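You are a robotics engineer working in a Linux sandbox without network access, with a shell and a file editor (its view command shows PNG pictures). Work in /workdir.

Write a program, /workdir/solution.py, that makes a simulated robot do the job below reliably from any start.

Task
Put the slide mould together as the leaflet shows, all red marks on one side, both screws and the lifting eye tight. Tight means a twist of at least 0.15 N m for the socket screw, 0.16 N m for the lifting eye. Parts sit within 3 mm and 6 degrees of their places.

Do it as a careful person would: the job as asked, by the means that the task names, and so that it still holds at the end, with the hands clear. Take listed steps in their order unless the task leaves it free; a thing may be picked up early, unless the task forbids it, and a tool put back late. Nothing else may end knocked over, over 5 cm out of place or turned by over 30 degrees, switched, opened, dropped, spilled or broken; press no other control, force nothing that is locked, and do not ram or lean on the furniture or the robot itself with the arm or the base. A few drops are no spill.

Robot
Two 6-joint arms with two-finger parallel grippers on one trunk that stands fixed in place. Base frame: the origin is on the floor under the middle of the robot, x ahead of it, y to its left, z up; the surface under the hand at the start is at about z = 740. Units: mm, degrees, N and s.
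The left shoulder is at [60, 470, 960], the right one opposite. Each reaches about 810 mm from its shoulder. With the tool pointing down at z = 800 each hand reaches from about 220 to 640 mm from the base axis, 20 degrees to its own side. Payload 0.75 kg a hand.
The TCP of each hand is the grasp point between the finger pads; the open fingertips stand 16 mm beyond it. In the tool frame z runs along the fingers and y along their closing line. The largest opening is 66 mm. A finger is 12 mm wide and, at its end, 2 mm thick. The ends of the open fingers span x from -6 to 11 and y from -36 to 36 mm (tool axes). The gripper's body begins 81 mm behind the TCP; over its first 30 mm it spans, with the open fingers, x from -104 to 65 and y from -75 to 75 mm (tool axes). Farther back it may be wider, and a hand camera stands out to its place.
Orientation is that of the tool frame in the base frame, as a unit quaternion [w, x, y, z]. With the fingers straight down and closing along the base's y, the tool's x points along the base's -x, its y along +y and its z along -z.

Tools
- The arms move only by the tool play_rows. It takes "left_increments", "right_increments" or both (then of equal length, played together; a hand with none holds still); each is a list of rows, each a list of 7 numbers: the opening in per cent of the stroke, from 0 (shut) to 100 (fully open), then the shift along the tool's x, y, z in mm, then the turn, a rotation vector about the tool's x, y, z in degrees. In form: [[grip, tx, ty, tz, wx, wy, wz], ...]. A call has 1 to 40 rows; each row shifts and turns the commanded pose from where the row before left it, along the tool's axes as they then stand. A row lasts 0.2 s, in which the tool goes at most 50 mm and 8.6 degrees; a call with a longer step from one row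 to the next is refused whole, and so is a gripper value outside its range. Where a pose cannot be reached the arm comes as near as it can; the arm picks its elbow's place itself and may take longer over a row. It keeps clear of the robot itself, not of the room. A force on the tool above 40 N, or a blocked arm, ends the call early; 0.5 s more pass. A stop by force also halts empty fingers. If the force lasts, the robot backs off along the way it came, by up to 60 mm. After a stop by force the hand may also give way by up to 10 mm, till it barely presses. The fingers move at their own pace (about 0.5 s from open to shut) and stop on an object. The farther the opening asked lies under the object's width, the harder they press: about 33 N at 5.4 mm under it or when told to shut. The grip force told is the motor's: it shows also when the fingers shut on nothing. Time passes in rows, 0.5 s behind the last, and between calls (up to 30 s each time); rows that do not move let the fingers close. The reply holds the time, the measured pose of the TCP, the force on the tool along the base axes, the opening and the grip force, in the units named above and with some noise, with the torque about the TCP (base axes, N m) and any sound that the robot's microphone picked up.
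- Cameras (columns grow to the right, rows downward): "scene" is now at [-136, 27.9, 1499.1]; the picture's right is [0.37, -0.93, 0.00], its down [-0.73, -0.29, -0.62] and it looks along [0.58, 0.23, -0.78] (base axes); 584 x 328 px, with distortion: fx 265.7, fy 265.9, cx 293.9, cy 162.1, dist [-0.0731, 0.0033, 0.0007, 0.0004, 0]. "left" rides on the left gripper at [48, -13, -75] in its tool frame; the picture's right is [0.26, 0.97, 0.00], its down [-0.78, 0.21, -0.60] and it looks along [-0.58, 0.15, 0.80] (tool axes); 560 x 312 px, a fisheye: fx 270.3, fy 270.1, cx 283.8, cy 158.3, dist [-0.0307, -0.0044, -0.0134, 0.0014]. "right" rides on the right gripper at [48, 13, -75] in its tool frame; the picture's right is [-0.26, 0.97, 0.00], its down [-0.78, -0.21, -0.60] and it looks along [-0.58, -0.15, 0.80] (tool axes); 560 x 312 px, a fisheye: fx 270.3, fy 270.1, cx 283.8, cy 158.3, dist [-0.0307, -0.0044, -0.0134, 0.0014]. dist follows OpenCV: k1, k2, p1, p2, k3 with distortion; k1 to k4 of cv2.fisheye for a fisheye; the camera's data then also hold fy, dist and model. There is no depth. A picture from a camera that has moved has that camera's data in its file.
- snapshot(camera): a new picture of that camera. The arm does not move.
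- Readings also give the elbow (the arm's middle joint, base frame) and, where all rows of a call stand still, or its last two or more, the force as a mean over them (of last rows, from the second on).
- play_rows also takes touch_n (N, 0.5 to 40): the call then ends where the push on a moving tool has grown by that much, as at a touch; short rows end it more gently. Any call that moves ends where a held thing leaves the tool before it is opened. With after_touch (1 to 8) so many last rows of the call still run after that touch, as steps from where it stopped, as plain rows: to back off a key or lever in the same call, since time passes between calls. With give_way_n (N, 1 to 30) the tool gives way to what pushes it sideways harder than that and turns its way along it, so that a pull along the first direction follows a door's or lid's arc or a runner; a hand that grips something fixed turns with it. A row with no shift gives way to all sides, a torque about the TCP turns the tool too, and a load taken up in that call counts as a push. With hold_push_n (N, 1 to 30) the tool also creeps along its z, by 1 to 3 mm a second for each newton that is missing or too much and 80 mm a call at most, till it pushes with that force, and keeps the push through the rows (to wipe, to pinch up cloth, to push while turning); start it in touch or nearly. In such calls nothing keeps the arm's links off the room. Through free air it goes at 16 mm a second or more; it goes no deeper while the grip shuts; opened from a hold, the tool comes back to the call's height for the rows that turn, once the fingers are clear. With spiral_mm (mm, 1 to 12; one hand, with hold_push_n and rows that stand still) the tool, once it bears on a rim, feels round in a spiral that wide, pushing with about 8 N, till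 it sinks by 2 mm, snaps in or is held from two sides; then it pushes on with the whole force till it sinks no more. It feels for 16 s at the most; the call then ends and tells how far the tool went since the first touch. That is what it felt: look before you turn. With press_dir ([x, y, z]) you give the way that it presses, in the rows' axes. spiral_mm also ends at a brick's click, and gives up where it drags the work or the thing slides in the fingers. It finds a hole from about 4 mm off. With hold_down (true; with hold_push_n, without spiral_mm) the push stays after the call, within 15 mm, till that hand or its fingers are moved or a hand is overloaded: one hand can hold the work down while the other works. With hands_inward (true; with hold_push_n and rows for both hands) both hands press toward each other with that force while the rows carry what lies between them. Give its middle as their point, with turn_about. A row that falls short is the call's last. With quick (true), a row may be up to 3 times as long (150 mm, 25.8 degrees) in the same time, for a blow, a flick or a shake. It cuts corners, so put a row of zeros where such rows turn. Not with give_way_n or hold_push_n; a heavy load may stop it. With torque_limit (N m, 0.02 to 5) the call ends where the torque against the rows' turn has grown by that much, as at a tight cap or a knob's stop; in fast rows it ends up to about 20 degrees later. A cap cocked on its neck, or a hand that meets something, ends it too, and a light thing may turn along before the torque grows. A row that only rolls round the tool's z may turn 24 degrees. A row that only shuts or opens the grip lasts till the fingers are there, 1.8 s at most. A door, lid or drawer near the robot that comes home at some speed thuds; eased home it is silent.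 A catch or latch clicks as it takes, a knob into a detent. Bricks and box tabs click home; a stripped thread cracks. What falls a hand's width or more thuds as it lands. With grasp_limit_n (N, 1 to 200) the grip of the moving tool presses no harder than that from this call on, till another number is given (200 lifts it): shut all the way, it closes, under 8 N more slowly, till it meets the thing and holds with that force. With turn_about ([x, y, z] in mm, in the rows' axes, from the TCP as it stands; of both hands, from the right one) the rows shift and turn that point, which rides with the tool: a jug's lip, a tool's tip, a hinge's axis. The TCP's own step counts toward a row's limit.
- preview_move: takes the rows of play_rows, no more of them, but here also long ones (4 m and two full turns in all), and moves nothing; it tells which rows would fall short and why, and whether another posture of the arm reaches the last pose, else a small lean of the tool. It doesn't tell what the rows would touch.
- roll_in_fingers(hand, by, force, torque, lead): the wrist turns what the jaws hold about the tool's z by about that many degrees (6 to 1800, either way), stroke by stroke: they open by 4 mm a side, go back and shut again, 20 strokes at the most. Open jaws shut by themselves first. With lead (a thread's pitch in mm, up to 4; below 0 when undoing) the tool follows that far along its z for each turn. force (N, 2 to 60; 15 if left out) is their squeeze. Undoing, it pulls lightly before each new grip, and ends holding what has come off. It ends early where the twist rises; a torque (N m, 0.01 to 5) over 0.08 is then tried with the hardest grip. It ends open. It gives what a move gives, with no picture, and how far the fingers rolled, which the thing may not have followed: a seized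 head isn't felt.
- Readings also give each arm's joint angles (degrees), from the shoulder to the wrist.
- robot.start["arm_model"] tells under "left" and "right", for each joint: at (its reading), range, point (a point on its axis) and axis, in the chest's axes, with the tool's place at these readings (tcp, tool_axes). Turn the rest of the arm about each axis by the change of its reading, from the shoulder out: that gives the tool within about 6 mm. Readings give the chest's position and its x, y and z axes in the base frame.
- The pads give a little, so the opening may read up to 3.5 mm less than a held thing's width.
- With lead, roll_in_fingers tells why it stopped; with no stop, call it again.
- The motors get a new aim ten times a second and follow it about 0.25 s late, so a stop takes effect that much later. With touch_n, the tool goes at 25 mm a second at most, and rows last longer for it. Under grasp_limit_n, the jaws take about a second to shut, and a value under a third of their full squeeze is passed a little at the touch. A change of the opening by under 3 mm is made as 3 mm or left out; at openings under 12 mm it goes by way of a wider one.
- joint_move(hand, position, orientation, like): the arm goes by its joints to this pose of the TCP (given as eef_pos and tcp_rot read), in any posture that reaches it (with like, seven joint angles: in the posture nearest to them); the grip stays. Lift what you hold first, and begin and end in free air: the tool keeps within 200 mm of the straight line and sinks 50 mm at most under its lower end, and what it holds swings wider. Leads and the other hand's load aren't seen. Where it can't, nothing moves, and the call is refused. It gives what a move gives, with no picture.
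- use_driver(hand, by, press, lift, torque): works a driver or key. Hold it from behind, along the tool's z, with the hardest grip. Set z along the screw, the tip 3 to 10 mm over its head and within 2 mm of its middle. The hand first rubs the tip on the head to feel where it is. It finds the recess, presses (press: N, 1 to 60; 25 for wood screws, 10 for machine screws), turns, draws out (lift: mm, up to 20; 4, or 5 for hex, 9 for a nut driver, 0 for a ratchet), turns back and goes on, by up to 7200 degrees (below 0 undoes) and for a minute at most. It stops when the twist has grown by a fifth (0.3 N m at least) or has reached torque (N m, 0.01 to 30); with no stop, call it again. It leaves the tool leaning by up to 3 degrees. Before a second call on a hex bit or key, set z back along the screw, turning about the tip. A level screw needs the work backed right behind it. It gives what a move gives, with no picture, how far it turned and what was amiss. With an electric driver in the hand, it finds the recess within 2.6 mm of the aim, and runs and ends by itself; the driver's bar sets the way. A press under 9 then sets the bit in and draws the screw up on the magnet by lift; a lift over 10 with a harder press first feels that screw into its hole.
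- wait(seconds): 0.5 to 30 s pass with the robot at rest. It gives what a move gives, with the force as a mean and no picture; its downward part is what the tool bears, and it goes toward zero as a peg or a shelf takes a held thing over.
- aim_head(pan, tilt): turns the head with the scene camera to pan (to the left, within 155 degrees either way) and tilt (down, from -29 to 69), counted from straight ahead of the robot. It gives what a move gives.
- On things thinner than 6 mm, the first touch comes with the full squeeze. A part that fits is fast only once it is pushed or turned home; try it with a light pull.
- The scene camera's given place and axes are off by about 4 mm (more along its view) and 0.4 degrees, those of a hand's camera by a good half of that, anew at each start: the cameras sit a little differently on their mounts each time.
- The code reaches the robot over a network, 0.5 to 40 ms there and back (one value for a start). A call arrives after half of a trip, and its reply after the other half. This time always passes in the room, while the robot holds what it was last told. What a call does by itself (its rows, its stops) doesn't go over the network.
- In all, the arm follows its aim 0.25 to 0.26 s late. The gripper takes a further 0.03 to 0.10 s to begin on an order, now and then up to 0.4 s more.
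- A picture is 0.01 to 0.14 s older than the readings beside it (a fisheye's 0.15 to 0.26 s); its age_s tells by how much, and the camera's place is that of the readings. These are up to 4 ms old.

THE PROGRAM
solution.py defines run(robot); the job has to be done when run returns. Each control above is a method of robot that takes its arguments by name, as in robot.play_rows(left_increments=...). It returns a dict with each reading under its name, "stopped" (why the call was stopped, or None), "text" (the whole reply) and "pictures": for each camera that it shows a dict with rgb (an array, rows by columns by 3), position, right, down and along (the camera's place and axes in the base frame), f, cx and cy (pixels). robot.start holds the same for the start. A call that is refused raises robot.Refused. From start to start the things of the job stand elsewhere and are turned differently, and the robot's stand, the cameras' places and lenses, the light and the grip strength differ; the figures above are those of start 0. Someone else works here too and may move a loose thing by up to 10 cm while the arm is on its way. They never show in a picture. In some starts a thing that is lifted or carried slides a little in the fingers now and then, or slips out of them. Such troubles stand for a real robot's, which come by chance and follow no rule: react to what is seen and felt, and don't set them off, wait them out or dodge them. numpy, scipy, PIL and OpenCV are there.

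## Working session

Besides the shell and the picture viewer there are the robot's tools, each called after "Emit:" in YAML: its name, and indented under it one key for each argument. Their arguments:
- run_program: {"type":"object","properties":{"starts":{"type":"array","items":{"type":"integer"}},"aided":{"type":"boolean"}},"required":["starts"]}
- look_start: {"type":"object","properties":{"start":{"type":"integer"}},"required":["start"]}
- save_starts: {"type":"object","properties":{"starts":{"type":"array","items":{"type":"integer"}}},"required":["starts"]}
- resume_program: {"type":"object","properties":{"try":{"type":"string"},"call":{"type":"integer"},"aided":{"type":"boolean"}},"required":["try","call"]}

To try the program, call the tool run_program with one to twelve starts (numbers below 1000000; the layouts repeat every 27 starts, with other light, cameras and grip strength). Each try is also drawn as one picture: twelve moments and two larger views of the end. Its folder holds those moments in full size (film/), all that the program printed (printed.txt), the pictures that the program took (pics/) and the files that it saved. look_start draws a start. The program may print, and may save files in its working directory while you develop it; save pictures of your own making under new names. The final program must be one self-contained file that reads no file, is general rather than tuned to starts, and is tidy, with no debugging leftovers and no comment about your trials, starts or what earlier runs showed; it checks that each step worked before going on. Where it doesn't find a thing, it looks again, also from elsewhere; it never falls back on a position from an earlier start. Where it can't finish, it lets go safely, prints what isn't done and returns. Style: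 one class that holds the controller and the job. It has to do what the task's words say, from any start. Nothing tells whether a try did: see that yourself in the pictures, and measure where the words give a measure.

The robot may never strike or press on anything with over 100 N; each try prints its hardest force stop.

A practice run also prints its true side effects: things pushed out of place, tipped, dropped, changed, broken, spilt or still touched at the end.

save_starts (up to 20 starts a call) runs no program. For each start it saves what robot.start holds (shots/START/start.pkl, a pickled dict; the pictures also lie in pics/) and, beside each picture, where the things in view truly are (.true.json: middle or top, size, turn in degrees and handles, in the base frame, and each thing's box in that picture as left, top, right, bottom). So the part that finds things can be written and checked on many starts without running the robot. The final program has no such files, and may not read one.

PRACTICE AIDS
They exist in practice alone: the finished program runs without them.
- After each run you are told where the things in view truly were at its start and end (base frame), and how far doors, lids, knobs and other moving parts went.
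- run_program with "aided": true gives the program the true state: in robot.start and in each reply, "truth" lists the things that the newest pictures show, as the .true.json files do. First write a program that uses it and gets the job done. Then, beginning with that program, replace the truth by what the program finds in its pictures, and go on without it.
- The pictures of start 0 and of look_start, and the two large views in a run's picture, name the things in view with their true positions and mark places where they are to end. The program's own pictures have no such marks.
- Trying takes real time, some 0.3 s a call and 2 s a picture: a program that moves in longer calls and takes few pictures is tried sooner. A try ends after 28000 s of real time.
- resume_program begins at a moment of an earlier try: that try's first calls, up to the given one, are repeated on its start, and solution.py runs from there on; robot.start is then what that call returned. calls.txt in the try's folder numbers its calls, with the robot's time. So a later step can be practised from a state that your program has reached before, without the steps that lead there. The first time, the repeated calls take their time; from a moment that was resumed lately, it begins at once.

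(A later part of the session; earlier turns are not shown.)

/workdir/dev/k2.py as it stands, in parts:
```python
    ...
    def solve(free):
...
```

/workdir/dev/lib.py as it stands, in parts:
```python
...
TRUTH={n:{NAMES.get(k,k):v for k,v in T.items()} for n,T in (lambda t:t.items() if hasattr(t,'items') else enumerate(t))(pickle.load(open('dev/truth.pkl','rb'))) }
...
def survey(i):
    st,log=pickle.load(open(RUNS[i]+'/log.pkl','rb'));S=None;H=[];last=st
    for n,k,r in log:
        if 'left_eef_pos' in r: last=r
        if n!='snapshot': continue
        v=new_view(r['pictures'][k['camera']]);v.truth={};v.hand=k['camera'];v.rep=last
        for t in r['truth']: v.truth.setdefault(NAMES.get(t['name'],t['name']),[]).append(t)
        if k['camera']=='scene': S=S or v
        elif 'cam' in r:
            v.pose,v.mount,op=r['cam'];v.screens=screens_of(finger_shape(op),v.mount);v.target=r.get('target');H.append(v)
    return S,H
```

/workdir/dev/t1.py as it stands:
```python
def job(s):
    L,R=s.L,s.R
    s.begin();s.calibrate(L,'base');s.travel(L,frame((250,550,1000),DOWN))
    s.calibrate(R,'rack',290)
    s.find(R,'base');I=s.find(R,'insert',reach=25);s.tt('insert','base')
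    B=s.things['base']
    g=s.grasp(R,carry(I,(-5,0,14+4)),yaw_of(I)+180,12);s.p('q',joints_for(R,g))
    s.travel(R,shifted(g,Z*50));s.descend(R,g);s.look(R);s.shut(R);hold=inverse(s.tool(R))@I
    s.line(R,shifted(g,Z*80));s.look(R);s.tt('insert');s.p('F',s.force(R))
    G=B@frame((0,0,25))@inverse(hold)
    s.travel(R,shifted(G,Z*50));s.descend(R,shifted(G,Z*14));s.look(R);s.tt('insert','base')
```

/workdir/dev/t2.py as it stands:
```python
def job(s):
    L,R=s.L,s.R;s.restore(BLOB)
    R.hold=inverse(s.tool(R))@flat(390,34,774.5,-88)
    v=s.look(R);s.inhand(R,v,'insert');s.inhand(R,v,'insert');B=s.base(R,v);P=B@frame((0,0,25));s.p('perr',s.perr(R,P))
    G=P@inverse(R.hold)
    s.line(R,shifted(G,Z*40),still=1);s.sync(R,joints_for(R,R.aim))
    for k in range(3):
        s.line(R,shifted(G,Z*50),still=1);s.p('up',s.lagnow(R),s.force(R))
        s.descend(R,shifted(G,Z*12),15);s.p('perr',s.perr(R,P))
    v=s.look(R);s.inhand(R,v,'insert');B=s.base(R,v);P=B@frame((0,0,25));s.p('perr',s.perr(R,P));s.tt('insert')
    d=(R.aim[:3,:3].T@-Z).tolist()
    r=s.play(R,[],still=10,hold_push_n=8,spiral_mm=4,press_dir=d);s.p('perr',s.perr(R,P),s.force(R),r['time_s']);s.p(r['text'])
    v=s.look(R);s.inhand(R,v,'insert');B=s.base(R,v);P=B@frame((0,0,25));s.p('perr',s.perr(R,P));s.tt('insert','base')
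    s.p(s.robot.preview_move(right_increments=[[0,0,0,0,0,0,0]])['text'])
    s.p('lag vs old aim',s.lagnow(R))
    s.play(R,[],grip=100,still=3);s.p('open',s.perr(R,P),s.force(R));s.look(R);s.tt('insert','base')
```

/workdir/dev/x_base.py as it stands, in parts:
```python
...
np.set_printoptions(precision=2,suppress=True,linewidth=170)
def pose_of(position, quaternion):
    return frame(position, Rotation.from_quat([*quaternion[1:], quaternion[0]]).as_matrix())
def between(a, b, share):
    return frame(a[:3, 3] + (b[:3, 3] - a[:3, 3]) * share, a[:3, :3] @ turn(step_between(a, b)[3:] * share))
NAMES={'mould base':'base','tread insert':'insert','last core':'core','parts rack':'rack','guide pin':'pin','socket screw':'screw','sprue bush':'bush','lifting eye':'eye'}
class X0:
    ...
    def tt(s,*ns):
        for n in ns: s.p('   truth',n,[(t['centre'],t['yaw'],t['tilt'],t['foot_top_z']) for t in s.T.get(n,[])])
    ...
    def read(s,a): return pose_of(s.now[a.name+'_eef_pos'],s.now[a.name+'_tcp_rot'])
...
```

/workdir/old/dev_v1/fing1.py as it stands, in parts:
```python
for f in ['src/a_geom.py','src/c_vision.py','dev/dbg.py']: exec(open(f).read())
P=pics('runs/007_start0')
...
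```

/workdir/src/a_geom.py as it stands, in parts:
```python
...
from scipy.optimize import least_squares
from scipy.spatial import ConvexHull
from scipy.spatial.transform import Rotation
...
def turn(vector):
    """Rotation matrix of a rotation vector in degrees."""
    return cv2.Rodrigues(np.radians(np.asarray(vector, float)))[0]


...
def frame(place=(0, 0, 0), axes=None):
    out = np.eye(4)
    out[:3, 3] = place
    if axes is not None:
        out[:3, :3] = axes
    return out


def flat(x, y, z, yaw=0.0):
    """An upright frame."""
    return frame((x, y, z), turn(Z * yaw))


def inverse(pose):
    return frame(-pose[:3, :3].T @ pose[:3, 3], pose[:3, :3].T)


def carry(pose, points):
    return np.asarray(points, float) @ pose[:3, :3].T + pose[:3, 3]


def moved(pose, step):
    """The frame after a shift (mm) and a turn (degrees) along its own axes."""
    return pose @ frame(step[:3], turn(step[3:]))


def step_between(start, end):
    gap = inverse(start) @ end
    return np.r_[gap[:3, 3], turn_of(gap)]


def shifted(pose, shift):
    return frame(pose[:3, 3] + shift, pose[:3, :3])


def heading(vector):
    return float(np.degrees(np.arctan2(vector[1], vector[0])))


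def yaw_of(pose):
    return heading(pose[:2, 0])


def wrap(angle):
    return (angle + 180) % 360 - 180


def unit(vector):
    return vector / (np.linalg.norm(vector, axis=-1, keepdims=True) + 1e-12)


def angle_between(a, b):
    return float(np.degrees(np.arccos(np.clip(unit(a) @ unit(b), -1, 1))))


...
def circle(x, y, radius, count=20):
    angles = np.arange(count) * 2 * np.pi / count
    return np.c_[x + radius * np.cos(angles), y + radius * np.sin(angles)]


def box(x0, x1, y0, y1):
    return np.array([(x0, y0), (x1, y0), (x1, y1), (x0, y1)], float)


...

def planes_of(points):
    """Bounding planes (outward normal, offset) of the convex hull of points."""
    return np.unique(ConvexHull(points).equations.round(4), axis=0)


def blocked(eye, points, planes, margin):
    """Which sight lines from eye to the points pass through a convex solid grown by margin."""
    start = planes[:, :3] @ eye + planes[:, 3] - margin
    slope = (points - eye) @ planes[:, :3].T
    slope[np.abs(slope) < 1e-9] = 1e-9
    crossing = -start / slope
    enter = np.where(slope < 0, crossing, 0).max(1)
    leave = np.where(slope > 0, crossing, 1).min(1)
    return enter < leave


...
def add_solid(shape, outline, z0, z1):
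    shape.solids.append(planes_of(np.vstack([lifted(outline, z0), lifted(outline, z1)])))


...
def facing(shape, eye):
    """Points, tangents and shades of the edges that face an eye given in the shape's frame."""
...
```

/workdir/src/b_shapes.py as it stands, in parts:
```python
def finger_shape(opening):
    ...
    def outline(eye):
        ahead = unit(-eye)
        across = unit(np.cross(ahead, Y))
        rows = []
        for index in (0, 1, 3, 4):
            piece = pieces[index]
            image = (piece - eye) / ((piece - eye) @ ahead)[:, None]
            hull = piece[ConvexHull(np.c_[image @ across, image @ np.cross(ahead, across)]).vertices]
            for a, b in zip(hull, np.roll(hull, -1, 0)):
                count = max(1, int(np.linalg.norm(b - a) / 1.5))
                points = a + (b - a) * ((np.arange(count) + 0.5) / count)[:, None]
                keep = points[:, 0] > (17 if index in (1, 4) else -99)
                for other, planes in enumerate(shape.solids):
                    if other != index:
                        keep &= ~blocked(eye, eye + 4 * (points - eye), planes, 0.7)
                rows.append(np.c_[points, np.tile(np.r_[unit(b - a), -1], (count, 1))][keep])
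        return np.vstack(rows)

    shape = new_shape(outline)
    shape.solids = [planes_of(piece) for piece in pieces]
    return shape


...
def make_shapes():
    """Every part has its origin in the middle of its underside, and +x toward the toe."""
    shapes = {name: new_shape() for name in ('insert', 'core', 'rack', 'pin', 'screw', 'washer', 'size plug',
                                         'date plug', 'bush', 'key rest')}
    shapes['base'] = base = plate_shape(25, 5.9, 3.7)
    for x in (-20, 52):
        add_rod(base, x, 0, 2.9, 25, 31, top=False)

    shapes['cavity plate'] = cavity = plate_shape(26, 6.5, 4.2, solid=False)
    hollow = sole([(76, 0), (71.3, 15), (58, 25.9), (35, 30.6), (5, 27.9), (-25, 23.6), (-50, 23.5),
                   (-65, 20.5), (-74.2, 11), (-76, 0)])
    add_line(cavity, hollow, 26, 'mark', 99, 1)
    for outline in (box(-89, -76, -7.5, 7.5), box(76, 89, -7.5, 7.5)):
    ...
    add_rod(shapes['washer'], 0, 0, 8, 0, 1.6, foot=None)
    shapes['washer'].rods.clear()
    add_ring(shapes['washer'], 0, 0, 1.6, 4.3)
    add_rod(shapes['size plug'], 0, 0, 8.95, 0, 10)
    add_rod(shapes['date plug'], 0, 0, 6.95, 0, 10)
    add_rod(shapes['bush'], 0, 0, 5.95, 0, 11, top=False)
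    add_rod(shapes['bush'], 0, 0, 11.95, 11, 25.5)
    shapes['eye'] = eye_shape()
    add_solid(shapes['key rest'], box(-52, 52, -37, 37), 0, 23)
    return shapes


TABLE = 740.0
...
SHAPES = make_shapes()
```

```bash
cd /workdir; cat dev/t3.py dev/t4.py dev/t7.py | cut -c1-260; python3 - <<'EOF'
import pickle,glob
seen=set()
for r in glob.glob('runs/0[012]*/log.pkl'):
    try: st,log=pickle.load(open(r,'rb'))
    except Exception as e: continue
    for e in log:
        try: n,k,x=e
        except: break
        s=x.get('stopped')
        import re
        for l in [str(s)]+[l for l in x['text'].split('\n') if not l.startswith(('left_','right_','time_s','chest','head pan'))]:
            key=re.sub(r'[-\d.]+','#',l)[:60]
            if key not in seen: seen.add(key);print(n,'|',l[:260])
print(list(x.keys()))
EOF
```

```text
def job(s):
    L,R=s.L,s.R;s.restore(BLOB);s.sync(R)
    s.shut(R);B=s.things['base'];rel=inverse(B)@s.tool(R)
    def drag(P):
        nonlocal B
        for k in range(4):
            s.line(R,between(B,P,(k+1)/4)@rel,6);s.p('F',s.force(R),s.now['right_torque'],'err',s.err(R,between(B,P,(k+1)/4)@rel),'lag',s.lagnow(R))
        s.things['base']=s.tool(R)@inverse(rel)
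        v=s.look(R);s.inhand(R,v,'insert');B=s.base(R,v);s.tt('insert','base')
    drag(flat(381,0,740,-88))
    drag(flat(400,45,740,-123))
    s.play(R,[],grip=100,still=3);s.line(R,shifted(s.tool(R),Z*60));s.tt('insert','base')
def job(s):
    L,R=s.L,s.R;s.restore(BLOB);s.sync(R)
    s.find(R,'base',flat(394,29,740,-96));K=s.rack(R)
    s.pick(R,'pin',K@frame((-75,50,4)),40,12,tilt=18)
    P=s.bring(R,flat(300,-150,740));s.press(R,3,0,5);s.release(R);s.look(R);s.near('pin',P[:3,3])
    s.pick(R,'screw',K@frame((-75,0,4)),44,13,tilt=5)
    Q=s.bring(R,flat(300,-250,740));s.press(R,3,0,5);s.release(R);s.look(R);s.near('screw',Q[:3,3])
    s.pick(R,'washer',K@frame((-75,-52,30)),-3,16)
    W=s.bring(R,flat(300,-330,740));s.press(R,3,0,5);s.release(R);s.look(R);s.near('washer',W[:3,3])
    W=s.find(R,'washer',W,dist=140,reach=8,yaws=[0])
    s.pick(R,'washer',W,0,16,touch=3)
    W=s.bring(R,flat(300,-330,740));s.press(R,3,0,5);s.release(R)
    P=s.find(R,'pin',P,dist=170,reach=8,yaws=[0])
    s.pick(R,'pin',P,40,12,tilt=10)
    H=s.bring(R,s.things['base']@frame((100,-43,25)));v=s.look(R);s.inhand(R,v,'pin',(2,2,2,3,3,0));B=s.base(R,v);s.p('perr',s.perr(R,H))
    s.press(R,10);s.look(R);s.near('pin',H[:3,3]);s.release(R);s.look(R);s.near('pin',H[:3,3])
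def align(s,a,name,P,gap,stack,spread=(2,2,2,3,3,0),rnd=True):
    rel=inverse(s.things['base'])@P
    v=s.look(a);s.inhand(a,v,name,spread);B=s.base(a,v,stack);P=B@rel
    if rnd: P=P@flat(0,0,0,yaw_of(inverse(P)@s.tool(a)@a.hold))
    s.p('perr',s.perr(a,P));s.line(a,shifted(P@inverse(a.hold),Z*gap),5);s.p('perr',s.perr(a,P));return P
def job(s):
    L,R=s.L,s.R;s.restore(BLOB);s.sync(R);st=[('base',0),('insert',25)]
    H=s.bring(R,s.things['base']@frame((18,0,34)),20);align(s,R,'date plug',H,3,st)
    s.press(R,8);s.look(R);s.near('date plug',H[:3,3]);s.release(R);s.look(R);s.near('date plug',H[:3,3])
    for x,hy in ((-25,43),(25,-43)):
        K=s.rack(R)
        s.pick(R,'pin',K@frame((x,50,4)),40,12,tilt=12)
        H=s.bring(R,s.things['base']@frame((100,hy,25)),20);align(s,R,'pin',H,3,st)
        s.press(R,10);s.release(R);s.look(R);s.near('pin',H[:3,3])
    s.travel(R,frame((250,-600,1000),DOWN))
    s.sync(L);s.find(L,'base',s.things['base'],dist=250,reach=10)
    C=s.find(L,'cavity plate',dist=240,reach=12)
    G=s.grasp(L,carry(C,(0,-44,12+16)),yaw_of(C),0);s.p(joints_for(L,G))
    s.travel(L,shifted(G,Z*50),grip=80);s.down(L,G);s.look(L);s.shut(L);L.hold=inverse(s.tool(L))@C;s.up(L,110);s.p('lag',s.lagnow(L),s.now['left_torque'])
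    v=s.look(L);s.inhand(L,v,'cavity plate',(2,2,2,4,4,2));s.tt('cavity plate')
    P=s.things['base']@frame((0,0,25));G=P@inverse(L.hold)
    s.travel(L,shifted(G,Z*90),top=880);s.down(L,shifted(G,Z*60));s.p('perr',s.perr(L,P))
    align(s,L,'cavity plate',P,45,st,(2,2,2,2,2,2),False);s.tt('cavity plate')
    s.press(L,10);s.p('perr',s.perr(L,P));s.look(L);s.tt('cavity plate');s.release(L,80);s.look(L);s.tt('cavity plate','base')
    C=s.find(L,'top plate',dist=240,reach=12)
    G=s.grasp(L,carry(C,(8,0,15+16)),yaw_of(C)+180,0);s.p(joints_for(L,G))
    s.travel(L,shifted(G,Z*50),grip=100);s.down(L,G);s.look(L);s.shut(L);L.hold=inverse(s.tool(L))@C;s.up(L,110);s.p('lag',s.lagnow(L),s.now['left_torque'])
    v=s.look(L);s.inhand(L,v,'top plate',(2,2,2,4,4,2));s.tt('top plate')
joint_move | None
play_rows | left joints allow a turn about the tool's z of: [140.0, -210.0]
play_rows | right joints allow a turn about the tool's z of: [210.0, -140.0]
snapshot | taken
play_rows | right hand out of reach, approached as far as the arm can: row 3 (row 3: the arm would meet the robot's body; short by 17.0 mm and 0.0 degrees)
play_rows | stopped in row 10 (right hand): it sank and bears again, or is held from two sides; the commanded pose is now the measured one
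play_rows | the right tool went since the first touch: [-0.2, -0.1, -5.7]
play_rows | stopped in row 2 (right hand): the held thing left the tool; the commanded pose is now the measured one
roll_in_fingers | the arm has no room for the strokes
roll_in_fingers | fingers rolled: 93.0
roll_in_fingers | strokes: 5
roll_in_fingers | stopped: the arm has no room for the strokes
play_rows | stopped in row 7 (left hand): the held thing left the tool; the commanded pose is now the measured one
play_rows | the left tool went since the first touch: [0.0, -1.4, -0.1]
play_rows | left hand out of reach, approached as far as the arm can: row 4 (row 4: the arm is stretched; short by 11.0 mm and 0.0 degrees)
roll_in_fingers | the jaws are shut, and hold nothing
roll_in_fingers | stopped: the jaws are shut, and hold nothing
['stopped', 'text', 'time_s', 'left_eef_pos', 'left_tcp_rot', 'left_ft_force', 'left_torque', 'left_opening', 'left_gripper_force', 'left_joint angles', 'left_elbow', 'right_eef_pos', 'right_tcp_rot', 'right_ft_force', 'right_torque', 'right_opening', 'right_gripper_force', 'right_joint angles', 'right_elbow', "right joints allow a turn about the tool's z of", 'chest position', 'chest axes', 'head pan, tilt', 'truth', 'pictures']
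```

```bash
cd /workdir; grep -n "insert" dev/t1.py dev/t2.py | cut -c1-330; grep -rn "size plug\|date plug" dev/t[0-9]*.py | cut -c1-200; python3 - <<'EOF'
import pickle
st,log=pickle.load(open('runs/025_start27/log.pkl','rb'))
r=log[3][2];print(r['left_eef_pos'],r['left_tcp_rot'],r['left_joint angles'])
for n,k,r in log:
    if n=='snapshot' and k['camera']!='scene':
        d=r['pictures'][k['camera']];print({a:b for a,b in d.items() if a!='rgb'});print(list(r.keys()));break
for n,k,r in log:
    if n=='wait': print(r['text']);break
EOF
```

```text
dev/t1.py:5:    s.find(R,'base');I=s.find(R,'insert',reach=25);s.tt('insert','base')
dev/t1.py:9:    s.line(R,shifted(g,Z*80));s.look(R);s.tt('insert');s.p('F',s.force(R))
dev/t1.py:11:    s.travel(R,shifted(G,Z*50));s.descend(R,shifted(G,Z*14));s.look(R);s.tt('insert','base')
dev/t2.py:4:    v=s.look(R);s.inhand(R,v,'insert');s.inhand(R,v,'insert');B=s.base(R,v);P=B@frame((0,0,25));s.p('perr',s.perr(R,P))
dev/t2.py:10:    v=s.look(R);s.inhand(R,v,'insert');B=s.base(R,v);P=B@frame((0,0,25));s.p('perr',s.perr(R,P));s.tt('insert')
dev/t2.py:13:    v=s.look(R);s.inhand(R,v,'insert');B=s.base(R,v);P=B@frame((0,0,25));s.p('perr',s.perr(R,P));s.tt('insert','base')
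dev/t2.py:16:    s.play(R,[],grip=100,still=3);s.p('open',s.perr(R,P),s.force(R));s.look(R);s.tt('insert','base')
dev/t6.py:14:    s.pick(R,'date plug',K@frame((75,-50,22)),4,14)
dev/t6.py:15:    H=s.bring(R,s.things['base']@frame((18,0,34)));v=s.look(R);s.inhand(R,v,'date plug',(2,2,2,3,3,0));B=s.base(R,v,(('base',0),('insert',25)));s.p('perr',s.perr(R,H))
dev/t6.py:16:    s.press(R,8);s.look(R);s.near('date plug',H[:3,3]);s.release(R);s.look(R);s.near('date plug',H[:3,3])
dev/t7.py:8:    H=s.bring(R,s.things['base']@frame((18,0,34)),20);align(s,R,'date plug',H,3,st)
dev/t7.py:9:    s.press(R,8);s.look(R);s.near('date plug',H[:3,3]);s.release(R);s.look(R);s.near('date plug',H[:3,3])
[246.6, 599.5, 1050.1] [-0.003, 0.001, 1.0, 0.0] [-34.6, -24.8, 0.0, 116.3, -0.2, 88.8, -34.8]
{'position': array([293.8, 165.1, 958.6]), 'right': array([ 0.5182,  0.8553, -0.0042]), 'down': array([ 0.6858, -0.4126,  0.5995]), 'along': array([ 0.511 , -0.3135, -0.8003]), 'f': 270.3, 'cx': 283.8, 'cy': 158.3, 'fy': 270.1, 'dist': array([-0.0307, -0.0044, -0.0134,  0.0014]), 'model': 'fisheye', 'age_s': 0.252}
['stopped', 'text', 'taken', 'truth', 'pictures', 'cam', 'target']
time_s: 15.0
left_eef_pos: [335.5, 139.3, 884.2]
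left_tcp_rot: [0.002, 0.391, 0.92, -0.002]
left_ft_force: [-3.2, 3.9, 0.3]
left_mean force: [-3.24, 3.84, 0.66]
left_torque: [0.12, 0.14, -0.02]
left_opening: 66.1
left_gripper_force: 0.0
left_joint angles: [50.1, 20.7, 0.0, 96.2, 0.1, 62.9, 3.9]
left_elbow: [164.1, 346.0, 1219.9]
right_eef_pos: [248.3, -600.0, 1048.2]
right_tcp_rot: [-0.003, -0.001, 1.0, 0.003]
right_ft_force: [3.0, -1.8, 0.6]
right_mean force: [3.55, -2.01, 0.87]
right_torque: [-0.08, -0.08, 0.03]
right_opening: 66.1
right_gripper_force: 0.1
right_joint angles: [-34.6, -24.3, 0.0, 116.2, 0.0, 88.7, -34.7]
right_elbow: [3.1, -430.9, 1258.1]
chest position: [0.0, -0.1, 960.0]
chest axes: [[1.0, 0.0, 0.0], [0.0, 1.0, 0.0], [0.0, 0.0, 1.0]]
head pan, tilt: [5.0, 54.9]
```

```bash
cd /workdir; python3 - <<'EOF'
s=open('src/a_geom.py').read()
old=s[s.index("def planes_of"):s.index("def blocked")]
s=s.replace(old,'''def solid_of(points):
    """The convex hull of points: its bounding planes (outward normal, offset), and points along its edges."""
    hull = ConvexHull(points)
    pairs = {tuple(sorted(pair)) for face in hull.simplices for pair in (face[:2], face[1:], face[::2])}
    rim = [np.linspace(points[a], points[b], int(np.linalg.norm(points[a] - points[b]) / 20) + 2) for a, b in pairs]
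    return Record(planes=np.unique(hull.equations.round(4), axis=0), points=np.unique(np.vstack(rim), axis=0))


''')
s=s.replace("planes_of(","solid_of(")
s=s.replace("for other, planes in enumerate(shape.solids):","for other, solid in enumerate(shape.solids):").replace("eye + 4 * (points - eye), planes, 0.7)","eye + 4 * (points - eye), solid.planes, 0.7)")
s=s.replace('''def step_between''','''def pose_of(position, quaternion):
    return frame(position, Rotation.from_quat([*quaternion[1:], quaternion[0]]).as_matrix())


def step_between''')
s=s.replace('''def shifted''','''def between(start, end, share):
    axes = start[:3, :3] @ turn(step_between(start, end)[3:] * share)
    return frame(start[:3, 3] + (end[:3, 3] - start[:3, 3]) * share, axes)


def shifted''')
s=s.replace('''def heading''','''def raised(pose, height):
    return shifted(pose, Z * height)


def heading''')
s=s.replace('''def unit''','''def ramp(value, low, high):
    return np.clip((value - low) / (high - low), 0, 1)


def unit''')
s=s.replace("def wrap(angle):\n    return (angle + 180) % 360 - 180\n\n\n","")
open('src/a_geom.py','w').write(s)
s=open('src/b_shapes.py').read().replace("planes_of(","solid_of(")
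s=s.replace(",\n                                         'date plug', 'bush', 'key rest')}",",\n                                             'date plug', 'bush')}").replace("    add_solid(shapes['key rest'], box(-52, 52, -37, 37), 0, 23)\n","")
open('src/b_shapes.py','w').write(s)
EOF
cat > src/c_vision.py <<'EOF'
# ---------------------------------------------------------------- pictures

def slopes_of(image):
    return [cv2.Sobel(image, cv2.CV_32F, 1 - axis, axis, scale=0.125) for axis in (0, 1)]


def new_view(data):
    """A picture with its camera. screens are things, in the camera's frame, that hide what lies behind them."""
    rgb = np.asarray(data['rgb']).astype(np.float32) + 8
    axes = Rotation.from_matrix(np.array([data['right'], data['down'], data['along']], float).T).as_matrix()
    logs = np.log(cv2.GaussianBlur(rgb, (0, 0), 0.6))
    warmth, redness, level = logs[..., 0] - logs[..., 2], logs[..., 0] - logs[..., 1], logs.mean(2)
    wood = (warmth > 0.35) & (warmth < 0.85) & (redness < 0.4)
    usual = [np.median(layer[wood]) if wood.mean() > 0.02 else other
             for layer, other in ((warmth, 0.6), (redness, 0.22), (level, np.median(level)))]
    grey, red = ramp(warmth, usual[0] - 0.2, usual[0] - 0.4), ramp(redness, usual[1] + 0.1, usual[1] + 0.22)
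    yellow = ramp(warmth, usual[0] + 0.2, usual[0] + 0.36) * (1 - red)
    light = ramp(level, usual[2] - 0.3, usual[2] - 0.05)
    return Record(data=data, pose=frame(data['position'], axes), fisheye=data['model'] == 'fisheye', screens=[],
                  size=level.shape, maps=None,
                  slopes=slopes_of(cv2.GaussianBlur(np.sqrt(rgb) * 12, (0, 0), 0.7)),
                  tint_slopes=slopes_of(np.dstack([warmth * 120] * 3)),
                  colours={'grey': grey, 'light': grey * light, 'dark': grey * (1 - light), 'red': red,
                           'yellow': yellow, 'white': grey * ramp(level, usual[2] + 0.1, usual[2] + 0.25),
                           'any': np.maximum(grey, np.maximum(red, yellow))})


def new_body(shape, pose):
    return Record(shape=shape, pose=pose)


def project(view, points):
    """Pixels of points in the camera's frame."""
    data, k = view.data, view.data['dist']
    x, y, z = points[..., 0], points[..., 1], points[..., 2]
    if view.fisheye:
        radius = np.hypot(x, y) + 1e-9
        angle = np.arctan2(radius, z)
        t = np.minimum(angle, 1.2) ** 2
        scale = angle * (1 + t * (k[0] + t * (k[1] + t * (k[2] + t * k[3])))) / radius
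        u, v = x * scale, y * scale
    else:
        x, y = x / np.maximum(z, 1), y / np.maximum(z, 1)
        t = np.minimum(x * x + y * y, 3)
        scale = 1 + t * (k[0] + t * (k[1] + t * k[4]))
        u = x * scale + 2 * k[2] * x * y + k[3] * (t + 2 * x * x)
        v = y * scale + 2 * k[3] * x * y + k[2] * (t + 2 * y * y)
    return np.stack([u * data['f'] + data['cx'], v * data['fy'] + data['cy']], -1)


def in_picture(view, pixels, border=3):
    u, v = pixels[..., 0], pixels[..., 1]
    good = (u > border) & (u < view.size[1] - 1 - border) & (v > border) & (v < view.size[0] - 1 - border)
    if view.fisheye:
        good &= np.hypot(u - view.data['cx'], v - view.data['cy']) < 0.95 * view.data['f']
    return good


def screens_in(view):
    return [new_body(screen.shape, view.pose @ screen.pose) for screen in view.screens]


def uncovered(view, bodies):
    """A picture that is 1 where none of the bodies or screens shows, and 0 elsewhere."""
    mask = np.zeros(view.size, np.uint8)
    for body in list(bodies) + screens_in(view):
        local = inverse(view.pose) @ body.pose
        for solid in body.shape.solids:
            points = carry(local, solid.points)
            if (points[:, 2] > 0).any():
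                pixels = project(view, points[points[:, 2] > 0]).round().astype(np.int32)
                cv2.fillConvexPoly(mask, cv2.convexHull(pixels), 1)
    return (1 - cv2.dilate(mask, np.ones((5, 5)))).astype(np.float32)


def sample(view, image, points):
    """An image's values at a grid of points in the base frame; 0 outside the picture."""
    pixels = project(view, carry(inverse(view.pose), points)).astype(np.float32)
    return cv2.remap(image, pixels[..., 0], pixels[..., 1], cv2.INTER_LINEAR) * in_picture(view, pixels, 1)


def grid(xs, ys, z):
    return np.stack([*np.meshgrid(xs, ys, indexing='ij'), np.full((len(xs), len(ys)), float(z))], -1)


def spot(view, marks, area, yaws, pitch, known, count=4):
    """The upright frames on the table, within area (x0, x1, y0, y1), where a pattern of colours fits best.

    marks are groups of a colour, a weight and points; known bodies count for nothing. Gives (score, frame)."""
    pad = int(max(np.hypot(*points[:, :2].T).max() for _, _, points in marks) / pitch) + 1
    xs, ys = (low + pitch * np.arange(-pad, int((high - low) / pitch) + 1 + pad) for low, high in (area[:2], area[2:]))
    rows, columns = len(xs) - 2 * pad, len(ys) - 2 * pad
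    clear, layers, found = uncovered(view, known), {}, []
    for yaw in yaws:
        score = np.zeros((rows, columns), np.float32)
        for colour, weight, points in marks:
            cells = np.round(carry(flat(0, 0, 0, yaw), points) / (pitch, pitch, 4)).astype(int) + (pad, pad, 0)
            total = np.zeros_like(score)
            for i, j, level in cells:
                if (colour, level) not in layers:
                    layers[colour, level] = sample(view, view.colours[colour] * clear, grid(xs, ys, TABLE + 4 * level))
                total += layers[colour, level][i:i + rows, j:j + columns]
            score += total * (weight / len(cells))
        peaks = np.flatnonzero(score >= cv2.dilate(score, np.ones((7, 7))))
        for index in peaks[np.argsort(-score.flat[peaks])[:count]]:
            found.append((float(score.flat[index]), xs[pad + index // columns], ys[pad + index % columns], yaw))
    best = []
    for score, x, y, yaw in sorted(found, reverse=True):
        pose = flat(x, y, TABLE, yaw)
        if len(best) < count and all(np.linalg.norm(pose[:3, 3] - other[:3, 3]) > 12
                                     or angle_between(pose[:3, 0], other[:3, 0]) > 35 for _, other in best):
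            best.append((score, pose))
    return best


def visible(view, body, bodies):
    """The edges of a body that the picture shows."""
    edges = facing(body.shape, carry(inverse(body.pose), view.pose[:3, 3]))
    edges = edges[in_picture(view, project(view, carry(inverse(view.pose) @ body.pose, edges[:, :3])))]
    points = carry(body.pose, edges[:, :3])
    good = np.ones(len(edges), bool)
    for others, margin in ((bodies, 0), (screens_in(view), 0.9)):
        for other in others:
            back = inverse(other.pose)
            eye, there = carry(back, view.pose[:3, 3]), carry(back, points)
            there = there + 0.8 * unit(eye - there)
            for solid in other.shape.solids:
                good &= ~blocked(eye, there, solid.planes, -0.35 if other is body else margin)
    return edges[good]


def trace(view, pose, edges):
    """Camera-frame points, pixels and unit normals in the picture of a body's edges."""
    local = inverse(view.pose) @ pose
    points = carry(local, edges[:, :3])
    pixels = project(view, points)
    along = unit(project(view, points + 0.1 * edges[:, 3:6] @ local[:3, :3].T) - pixels)
    return points, pixels, np.c_[-along[:, 1], along[:, 0]]


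def match(slopes, pixels, normals, shades, width):
    """Offset along each normal, and strength (0 to 1), of the best edge within about width pixels."""
    reach = int(np.ceil(2 * width + 1.5))
    steps = np.arange(-reach, reach + 0.1, 0.5)
    line = (pixels[:, None] + steps[:, None] * normals[:, None]).astype(np.float32)
    gx, gy = (cv2.remap(s, line[..., 0], line[..., 1], cv2.INTER_CUBIC) for s in slopes)
    nx, ny = normals[:, 0, None, None], normals[:, 1, None, None]
    across, along = gx * nx + gy * ny, gy * nx - gx * ny
    power = np.sqrt((across ** 2).mean(2))
    strength = np.clip(power - 0.8 * np.sqrt((along ** 2).mean(2)) - 0.8, 0, None)
    strength = strength / (strength + 2.5) * (across.sum(2) * shades[:, None] >= 0)
    left, middle, right = power[:, :-2], power[:, 1:-1], power[:, 2:]
    peak = (middle > left) & (middle >= right)
    offsets = steps[1:-1] + 0.25 * (right - left) / np.maximum(2 * middle - left - right, 1e-6) * peak
    strength = strength[:, 1:-1] * peak
    best = (strength * np.exp(-0.5 * (offsets / width) ** 2)).argmax(1)
    rows = np.arange(len(best))
    return offsets[rows, best], strength[rows, best]


def fit(view, bodies, origin, spread, doubt, others=(), tinted=False):
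    """Moves bodies, as one, till their edges agree with the picture; they may be off by about doubt (mm).

    spread (mm, degrees) bounds the move along the axes of origin, a frame that goes with them. Gives where
    origin then is, the share of edges found (in all, and for each body) and how firmly they hold it there."""
    spread = np.array(spread, float)
    free = spread > 0
    distance = np.mean([np.linalg.norm(body.pose[:3, 3] - view.pose[:3, 3]) for body in bodies])
    first = np.clip(doubt * view.data['f'] / distance, 1.2, 16)
    widths = np.r_[np.geomspace(first, 0.8, int(4 + 2.5 * np.log(first))), 0.8]
    places = [inverse(origin) @ body.pose for body in bodies]
    total = np.zeros(6)
    for index, width in enumerate(widths):
        now = [new_body(body.shape, origin @ place) for body, place in zip(bodies, places)]
        if index % 4 == 0:
            edges = [visible(view, body, now + list(others)) for body in now]
        firmness, pull, scores = np.zeros((6, 6)), np.zeros(6), []
        for body, place, rows in zip(now, places, edges):
            if not len(rows):
                scores.append(0.0)
                continue
            points, pixels, normals = trace(view, body.pose, rows)
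            offsets, strength = match(view.tint_slopes if tinted else view.slopes, pixels, normals, rows[:, 6], width)
            near = max(0.8, 0.45 * view.data['f'] / distance)
            scores.append(float(np.mean(np.minimum(1, 2 * strength) * np.exp(-0.5 * (offsets / near) ** 2))))
            weights = strength / (1 + (offsets / (0.7 * width)) ** 2) ** 2 / (0.8 * width + 0.2) ** 2
            gain = np.stack([((project(view, points + 0.05 * axis) - pixels) * normals).sum(1) / 0.05
                             for axis in np.eye(3)], 1) @ view.pose[:3, :3].T @ origin[:3, :3]
            slope = np.c_[gain, np.radians(np.cross(carry(place, rows[:, :3]), gain))] * free
            firmness += slope.T @ (slope * weights[:, None])
            pull += slope.T @ (weights * offsets)
        prior = np.diag(1 / np.where(free, spread, 1) ** 2)
        step = np.linalg.solve(firmness + prior, pull - prior @ total) * free
        total += step
        origin = moved(origin, step)
    seen = [len(rows) for rows in edges]
    return Record(pose=origin, score=np.dot(scores, seen) / max(10, sum(seen)), scores=scores, seen=seen,
                  firmness=firmness)


def marks_of(shape, colour, rest, weight=1.0):
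    """Points within a resting shape, which should show its colour, and beside it, which should show the table."""
    points = carry(rest, np.vstack([solid.points for solid in shape.solids]))
    low, high = points.min(0) - (10, 10, 0), points.max(0) + (10, 10, 0)
    cloud = np.random.default_rng(0).uniform(low, high, (5000, 3))
    local = carry(inverse(rest), cloud)
    inside = np.any([(local @ s.planes[:, :3].T + s.planes[:, 3]).max(1) < 0 for s in shape.solids], 0)
    gap = cKDTree(cloud[inside, :2]).query(cloud[:, :2])[0]
    count = int(np.clip(np.linalg.norm(high - low) / 2, 30, 90))
    return [(colour, weight, cloud[inside][:count]), ('any', -weight, cloud[(gap > 5) & (gap < 11)][:count])]


EOF
sed -i 's/^from scipy.spatial import ConvexHull/from scipy.spatial import ConvexHull, cKDTree/' src/a_geom.py
cat > dev/dbg.py <<'EOF'
import pickle,sys,glob
np.set_printoptions(precision=2,suppress=True,linewidth=170)
def draw(v,bodies,s=2,gamma=0.8,crop=None,others=(),tinted=False):
    im=cv2.resize((255*(v.data['rgb']/255.)**gamma).astype(np.uint8),None,fx=s,fy=s,interpolation=cv2.INTER_CUBIC)
    for b in bodies:
        e=visible(v,b,list(bodies)+list(others))
        if not len(e): continue
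        _,px,n=trace(v,b.pose,e); o,st=match(v.tint_slopes if tinted else v.slopes,px,n,e[:,6],.8)
        for p,oo,ss in zip(px,o,st):
            cv2.circle(im,tuple(np.round(((p+.5)*s-.5)*16).astype(int)),12 if s<3 else 18,(0,255,0) if abs(oo)<1 and ss>.15 else (255,0,255),-1,cv2.LINE_AA,4)
    if crop is not None:
        c=project(v,carry(inverse(v.pose),crop[0])); im=cv2.getRectSubPix(im,(int(crop[1]*s),int(crop[2]*s)),tuple(map(float,(c+.5)*s)))
    return np.ascontiguousarray(im[::-1,::-1]) if v.fisheye else im
def sheet(ims,cols,name='v/a.png',labels=None):
    ims=[i.copy() for i in ims]
    for i,l in zip(ims,labels or []): cv2.putText(i,str(l),(3,14),0,.5,(255,255,0),1)
    while len(ims)%cols: ims.append(np.zeros_like(ims[0]))
    cv2.imwrite(name,np.vstack([np.hstack(ims[i:i+cols]) for i in range(0,len(ims),cols)])[...,::-1])
def readpose(rep,h): return pose_of(rep[h+'_eef_pos'],rep[h+'_tcp_rot'])
def wrap(a): return (a+180)%360-180
EOF
sed -i "s/v.screens=screens_of(finger_shape(op),v.mount)/v.screens=[new_body(finger_shape(op),inverse(v.mount))]/" dev/lib.py
cat > dev/p1.py <<'EOF'
exec(open('dev/lib.py').read())
I=np.eye(4);LY=frame((0,0,8),turn(X*101))@frame((0,0,-26))
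COL={'base':'dark','cavity plate':'light','top plate':'light','insert':'light','core':'yellow','bush':'dark','eye':'grey','pin':'grey','screw':'dark','washer':'grey','size plug':'yellow','date plug':'red'}
M={k:marks_of(SHAPES[k],c,LY if k=='eye' else I) for k,c in COL.items()}
for k,h in (('base',25),('cavity plate',26),('top plate',12)): M[k].append(('red',.3,np.c_[np.linspace(-76,-44,8),np.full(8,-54),np.full(8,h)]))
RACK=[('pin',(x,50,4)) for x in (-75,-25,25,75)]+[('screw',(x,0,4)) for x in (-75,-25)]+[('washer',(x,-52,30)) for x in (-75,-25)]+[('size plug',(25,-50,22)),('date plug',(75,-50,22))]
M['rack']=[]
for k,p in RACK:
    for c,w,P in marks_of(SHAPES[k],COL[k],frame(p),.12): M['rack'].append((c,w,P[P[:,2]>22][:8]))
if __name__=='__main__':
  for i in range(27):
    v,H=survey(i);T=TRUTH[i];known=[];s='%2d'%i;t=time.time()
    for k in ('base','cavity plate','top plate','core','rack','insert','bush','eye'):
        rest=LY if k=='eye' else I
        C=spot(v,M[k],(170,760,-420,660),[0] if k=='bush' else range(0,360,10),3.,known,3);best=None
        for sc,P in C:
            B=[new_body(SHAPES[k],P@rest)]+([new_body(SHAPES[n],P@frame(p)) for n,p in RACK] if k=='rack' else [])
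            f=fit(v,B,P,(5,5,0,0,0,4),6,known,k=='eye')
            if best is None or sc+f.score>best[0]+best[1]: best=(sc,f.score,f.pose,[new_body(b.shape,f.pose@inverse(P)@b.pose) for b in B])
        known+=best[3];tt=T.get(k)
        if k=='rack' and not tt: tt=None
        s+=' |%s %.2f %.2f'%(k[:3],best[0],best[1])
        if tt: s+=' %3d %4d'%(np.linalg.norm(best[2][:2,3]-tt[0]['centre'][:2]),0 if k=='bush' else wrap(yaw_of(best[2])-tt[0]['yaw']))
        else: s+='   ?    ?'
    print(s,'%.0fs'%(time.time()-t))
EOF
python3 dev/p1.py
```

```text
 0 |bas 0.92 0.78   7    0 |cav 0.60 0.76   2 -179 |top 1.04 0.80   4    0 |cor 0.68 0.62   7  177 |rac 0.17 0.72  12    0 |ins 0.72 0.86  10    1 |bus 0.39 0.89  10    0 |eye 0.52 0.19 1073 -125 2s
 1 |bas 1.10 0.78   4    0 |cav 0.84 0.50   9    0 |top 0.95 0.83   6    0 |cor 0.60 0.62   7    3 |rac 0.16 0.74   3    0 |ins 0.65 0.89   3    0 |bus 0.46 0.86   3    0 |eye 0.62 0.41  11    6 2s
 2 |bas 0.99 0.90   8    0 |cav 0.88 0.48   9    2 |top 0.80 0.82  10    0 |cor 0.59 0.71  10   -1 |rac 0.16 0.46   9   -3 |ins 0.73 0.87   7    0 |bus 0.39 0.20 378    0 |eye 0.64 0.51  10    0 2s
 3 |bas 1.06 0.85   4    0 |cav 0.93 0.88   2    0 |top 0.83 0.84   3    0 |cor 0.61 0.80   4    0 |rac 0.17 0.39   7   -7 |ins 0.69 0.89   3    0 |bus 0.48 0.87   3    0 |eye 0.54 0.21 908 -133 2s
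 4 |bas 1.10 0.84   5    0 |cav 0.94 0.87   6    0 |top 0.98 0.62   7    1 |cor 0.61 0.78   2    0 |rac 0.20 0.73   ?    ? |ins 0.73 0.87   2    0 |bus 0.38 0.26 369    0 |eye 0.55 0.45   9   13 2s
 5 |bas 1.06 0.88   8    0 |cav 0.87 0.89  10    0 |top 0.86 0.85  10    0 |cor 0.63 0.59   4  175 |rac 0.21 0.74   ?    ? |ins 0.71 0.90   6    0 |bus 0.63 0.88   8    0 |eye 0.53 0.25  22 -106 2s
 6 |bas 1.05 0.84   6    0 |cav 0.92 0.86   5    0 |top 0.95 0.77   7    0 |cor 0.62 0.60   2 -176 |rac 0.18 0.38   ?    ? |ins 0.66 0.88   5    0 |bus 0.37 0.37 342    0 |eye 0.65 0.39 317  -93 2s
 7 |bas 1.06 0.82   2    0 |cav 0.76 0.80   2    0 |top 1.03 0.82   2    0 |cor 0.65 0.78   4    1 |rac 0.14 0.36   ?    ? |ins 0.68 0.91   3    0 |bus 0.38 0.88   1    0 |eye 0.53 0.43  10  -11 2s
 8 |bas 0.98 0.87   2    0 |cav 0.72 0.59 169  -23 |top 0.66 0.61 175   24 |cor 0.69 0.64   3   -3 |rac 0.20 0.37   5   -6 |ins 0.66 0.89   0    0 |bus 0.40 0.31 335    0 |eye 0.53 0.44   7   14 2s
 9 |bas 1.02 0.82   7    0 |cav 0.93 0.83   6    0 |top 0.96 0.80   8    0 |cor 0.64 0.53   0  172 |rac 0.17 0.69  10    0 |ins 0.67 0.86   8    0 |bus 0.46 0.83  12    0 |eye 0.57 0.43  23 -114 2s
10 |bas 1.06 0.55  10    1 |cav 0.68 0.67 162   14 |top 0.43 0.29 416   79 |cor 0.61 0.81   6    0 |rac 0.17 0.40   9   -7 |ins 0.58 0.29 433  -11 |bus 0.37 0.26 102    0 |eye 0.66 0.40 193  139 2s
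11 |bas 1.07 0.84   7    0 |cav 0.96 0.84   8    0 |top 1.01 0.83  10    0 |cor 0.64 0.76   6    0 |rac 0.19 0.73   6    0 |ins 0.72 0.87   4    0 |bus 0.43 0.85   7    0 |eye 0.53 0.19 697  -67 2s
12 |bas 1.07 0.85  13    0 |cav 0.81 0.91  12    0 |top 1.01 0.88  13    0 |cor 0.63 0.82  14    0 |rac 0.19 0.72   ?    ? |ins 0.72 0.89  11    0 |bus 0.50 0.91  11    0 |eye 0.58 0.50  16    2 2s
13 |bas 0.85 0.86   7    0 |cav 0.82 0.84  11    0 |top 0.80 0.82  11    0 |cor 0.64 0.56   6   -7 |rac 0.19 0.74   ?    ? |ins 0.69 0.88   6    0 |bus 0.38 0.35 419    0 |eye 0.54 0.24 881  -45 2s
14 |bas 1.04 0.48  10    3 |cav 0.96 0.86   4    0 |top 1.04 0.86   4    0 |cor 0.60 0.57   4  176 |rac 0.22 0.50   5   -2 |ins 0.65 0.88   5    0 |bus 0.44 0.83   5    0 |eye 0.61 0.41  11    0 2s
15 |bas 1.00 0.85   7    0 |cav 0.89 0.89   9    0 |top 1.02 0.85   9    0 |cor 0.58 0.82   7    0 |rac 0.18 0.74   5    0 |ins 0.77 0.91   6    0 |bus 0.40 0.32  69    0 |eye 0.56 0.38 257  -23 2s
16 |bas 1.03 0.82  10    0 |cav 0.89 0.82  11    0 |top 0.99 0.86  12    0 |cor 0.61 0.55   2  171 |rac 0.20 0.75   ?    ? |ins 0.73 0.89  10    0 |bus 0.48 0.86  10    0 |eye 0.57 0.59   9    3 2s
17 |bas 1.06 0.83  10    0 |cav 0.59 0.68 241  174 |top 0.60 0.26 222 -168 |cor 0.63 0.47   1  173 |rac 0.19 0.74   ?    ? |ins 0.73 0.87  10    0 |bus 0.39 0.25 391    0 |eye 0.67 0.00 715  117 2s
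18 |bas 1.00 0.81   7    0 |cav 0.72 0.66 144   -6 |top 0.70 0.31 140    3 |cor 0.59 0.84   5    0 |rac 0.22 0.74   ?    ? |ins 0.74 0.89   5    0 |bus 0.54 0.90   7    0 |eye 0.67 0.43   7    4 2s
19 |bas 1.07 0.78   3    0 |cav 0.88 0.33   4    6 |top 1.00 0.84   3    0 |cor 0.62 0.81   3    0 |rac 0.17 0.73   4    0 |ins 0.75 0.91   2    0 |bus 0.38 0.36 300    0 |eye 0.53 0.52  19 -130 2s
20 |bas 1.11 0.80  10    0 |cav 0.73 0.61 189   12 |top 0.60 0.47 175  -11 |cor 0.62 0.79  12    0 |rac 0.17 0.72  11    0 |ins 0.43 0.34 496  -99 |bus 0.54 0.81  11    0 |eye 0.52 0.42  36 -124 2s
21 |bas 1.02 0.78   4    0 |cav 0.80 0.83   6    0 |top 1.03 0.89   5    0 |cor 0.63 0.79   5    0 |rac 0.21 0.74   5    0 |ins 0.50 0.70   4    0 |bus 0.33 0.23 284    0 |eye 0.55 0.54   6   10 2s
22 |bas 0.96 0.89   3    0 |cav 0.88 0.70   4    1 |top 1.04 0.81   5    0 |cor 0.68 0.83   2    0 |rac 0.24 0.77   3    0 |ins 0.42 0.33 455 -103 |bus 0.39 0.23 413    0 |eye 0.55 0.28 389  -46 2s
23 |bas 1.15 0.73   6    0 |cav 0.89 0.86   3    0 |top 1.01 0.83   4    0 |cor 0.79 0.77   4    0 |rac 0.14 0.35   3   -7 |ins 0.67 0.84   6    1 |bus 0.37 0.27 304    0 |eye 0.60 0.42   3   42 2s
24 |bas 1.08 0.67   2    1 |cav 0.93 0.88   1    0 |top 1.02 0.81   1    0 |cor 0.72 0.61   5   -4 |rac 0.17 0.17 247  -94 |ins 0.72 0.87   1    0 |bus 0.39 0.01 161    0 |eye 0.56 0.62   5    1 2s
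25 |bas 1.06 0.81   4    0 |cav 0.91 0.82   5    0 |top 0.87 0.80   4    0 |cor 0.63 0.81   4    0 |rac 0.15 0.70   3    0 |ins 0.71 0.88   4    0 |bus 0.37 0.25 167    0 |eye 0.52 0.23 740  -83 2s
26 |bas 0.97 0.86   4    0 |cav 0.98 0.90   4    0 |top 0.82 0.78   5    0 |cor 0.62 0.69   6    5 |rac 0.15 0.37   ?    ? |ins 0.71 0.89   4    0 |bus 0.38 0.21 448    0 |eye 0.62 0.49   7   -4 2s
```

```bash
cd /workdir; cat > dev/p2.py <<'EOF'
exec(open('dev/lib.py').read())
ims=[];lab=[]
for i in (8,10,17,20):
    v,H=survey(i);G=grid(np.arange(850,100,-2.),np.arange(750,-550,-2.),750);c=v.colours
    ims.append(np.dstack([sample(v,v.data['rgb'][...,k].astype(np.float32),G) for k in range(3)]).clip(0,255).astype(np.uint8))
    m=np.dstack([c['light']*160+c['white']*95+c['red']*255+c['yellow']*255,c['light']*160+c['white']*95+c['yellow']*255,c['light']*160+c['white']*95+c['dark']*255]).astype(np.float32)
    ims.append(np.dstack([sample(v,np.ascontiguousarray(m[...,k]),G) for k in range(3)]).clip(0,255).astype(np.uint8));lab+=[i,i]
sheet(ims,2,labels=lab)
EOF
python3 dev/p2.py
```

```text
(no output)
```

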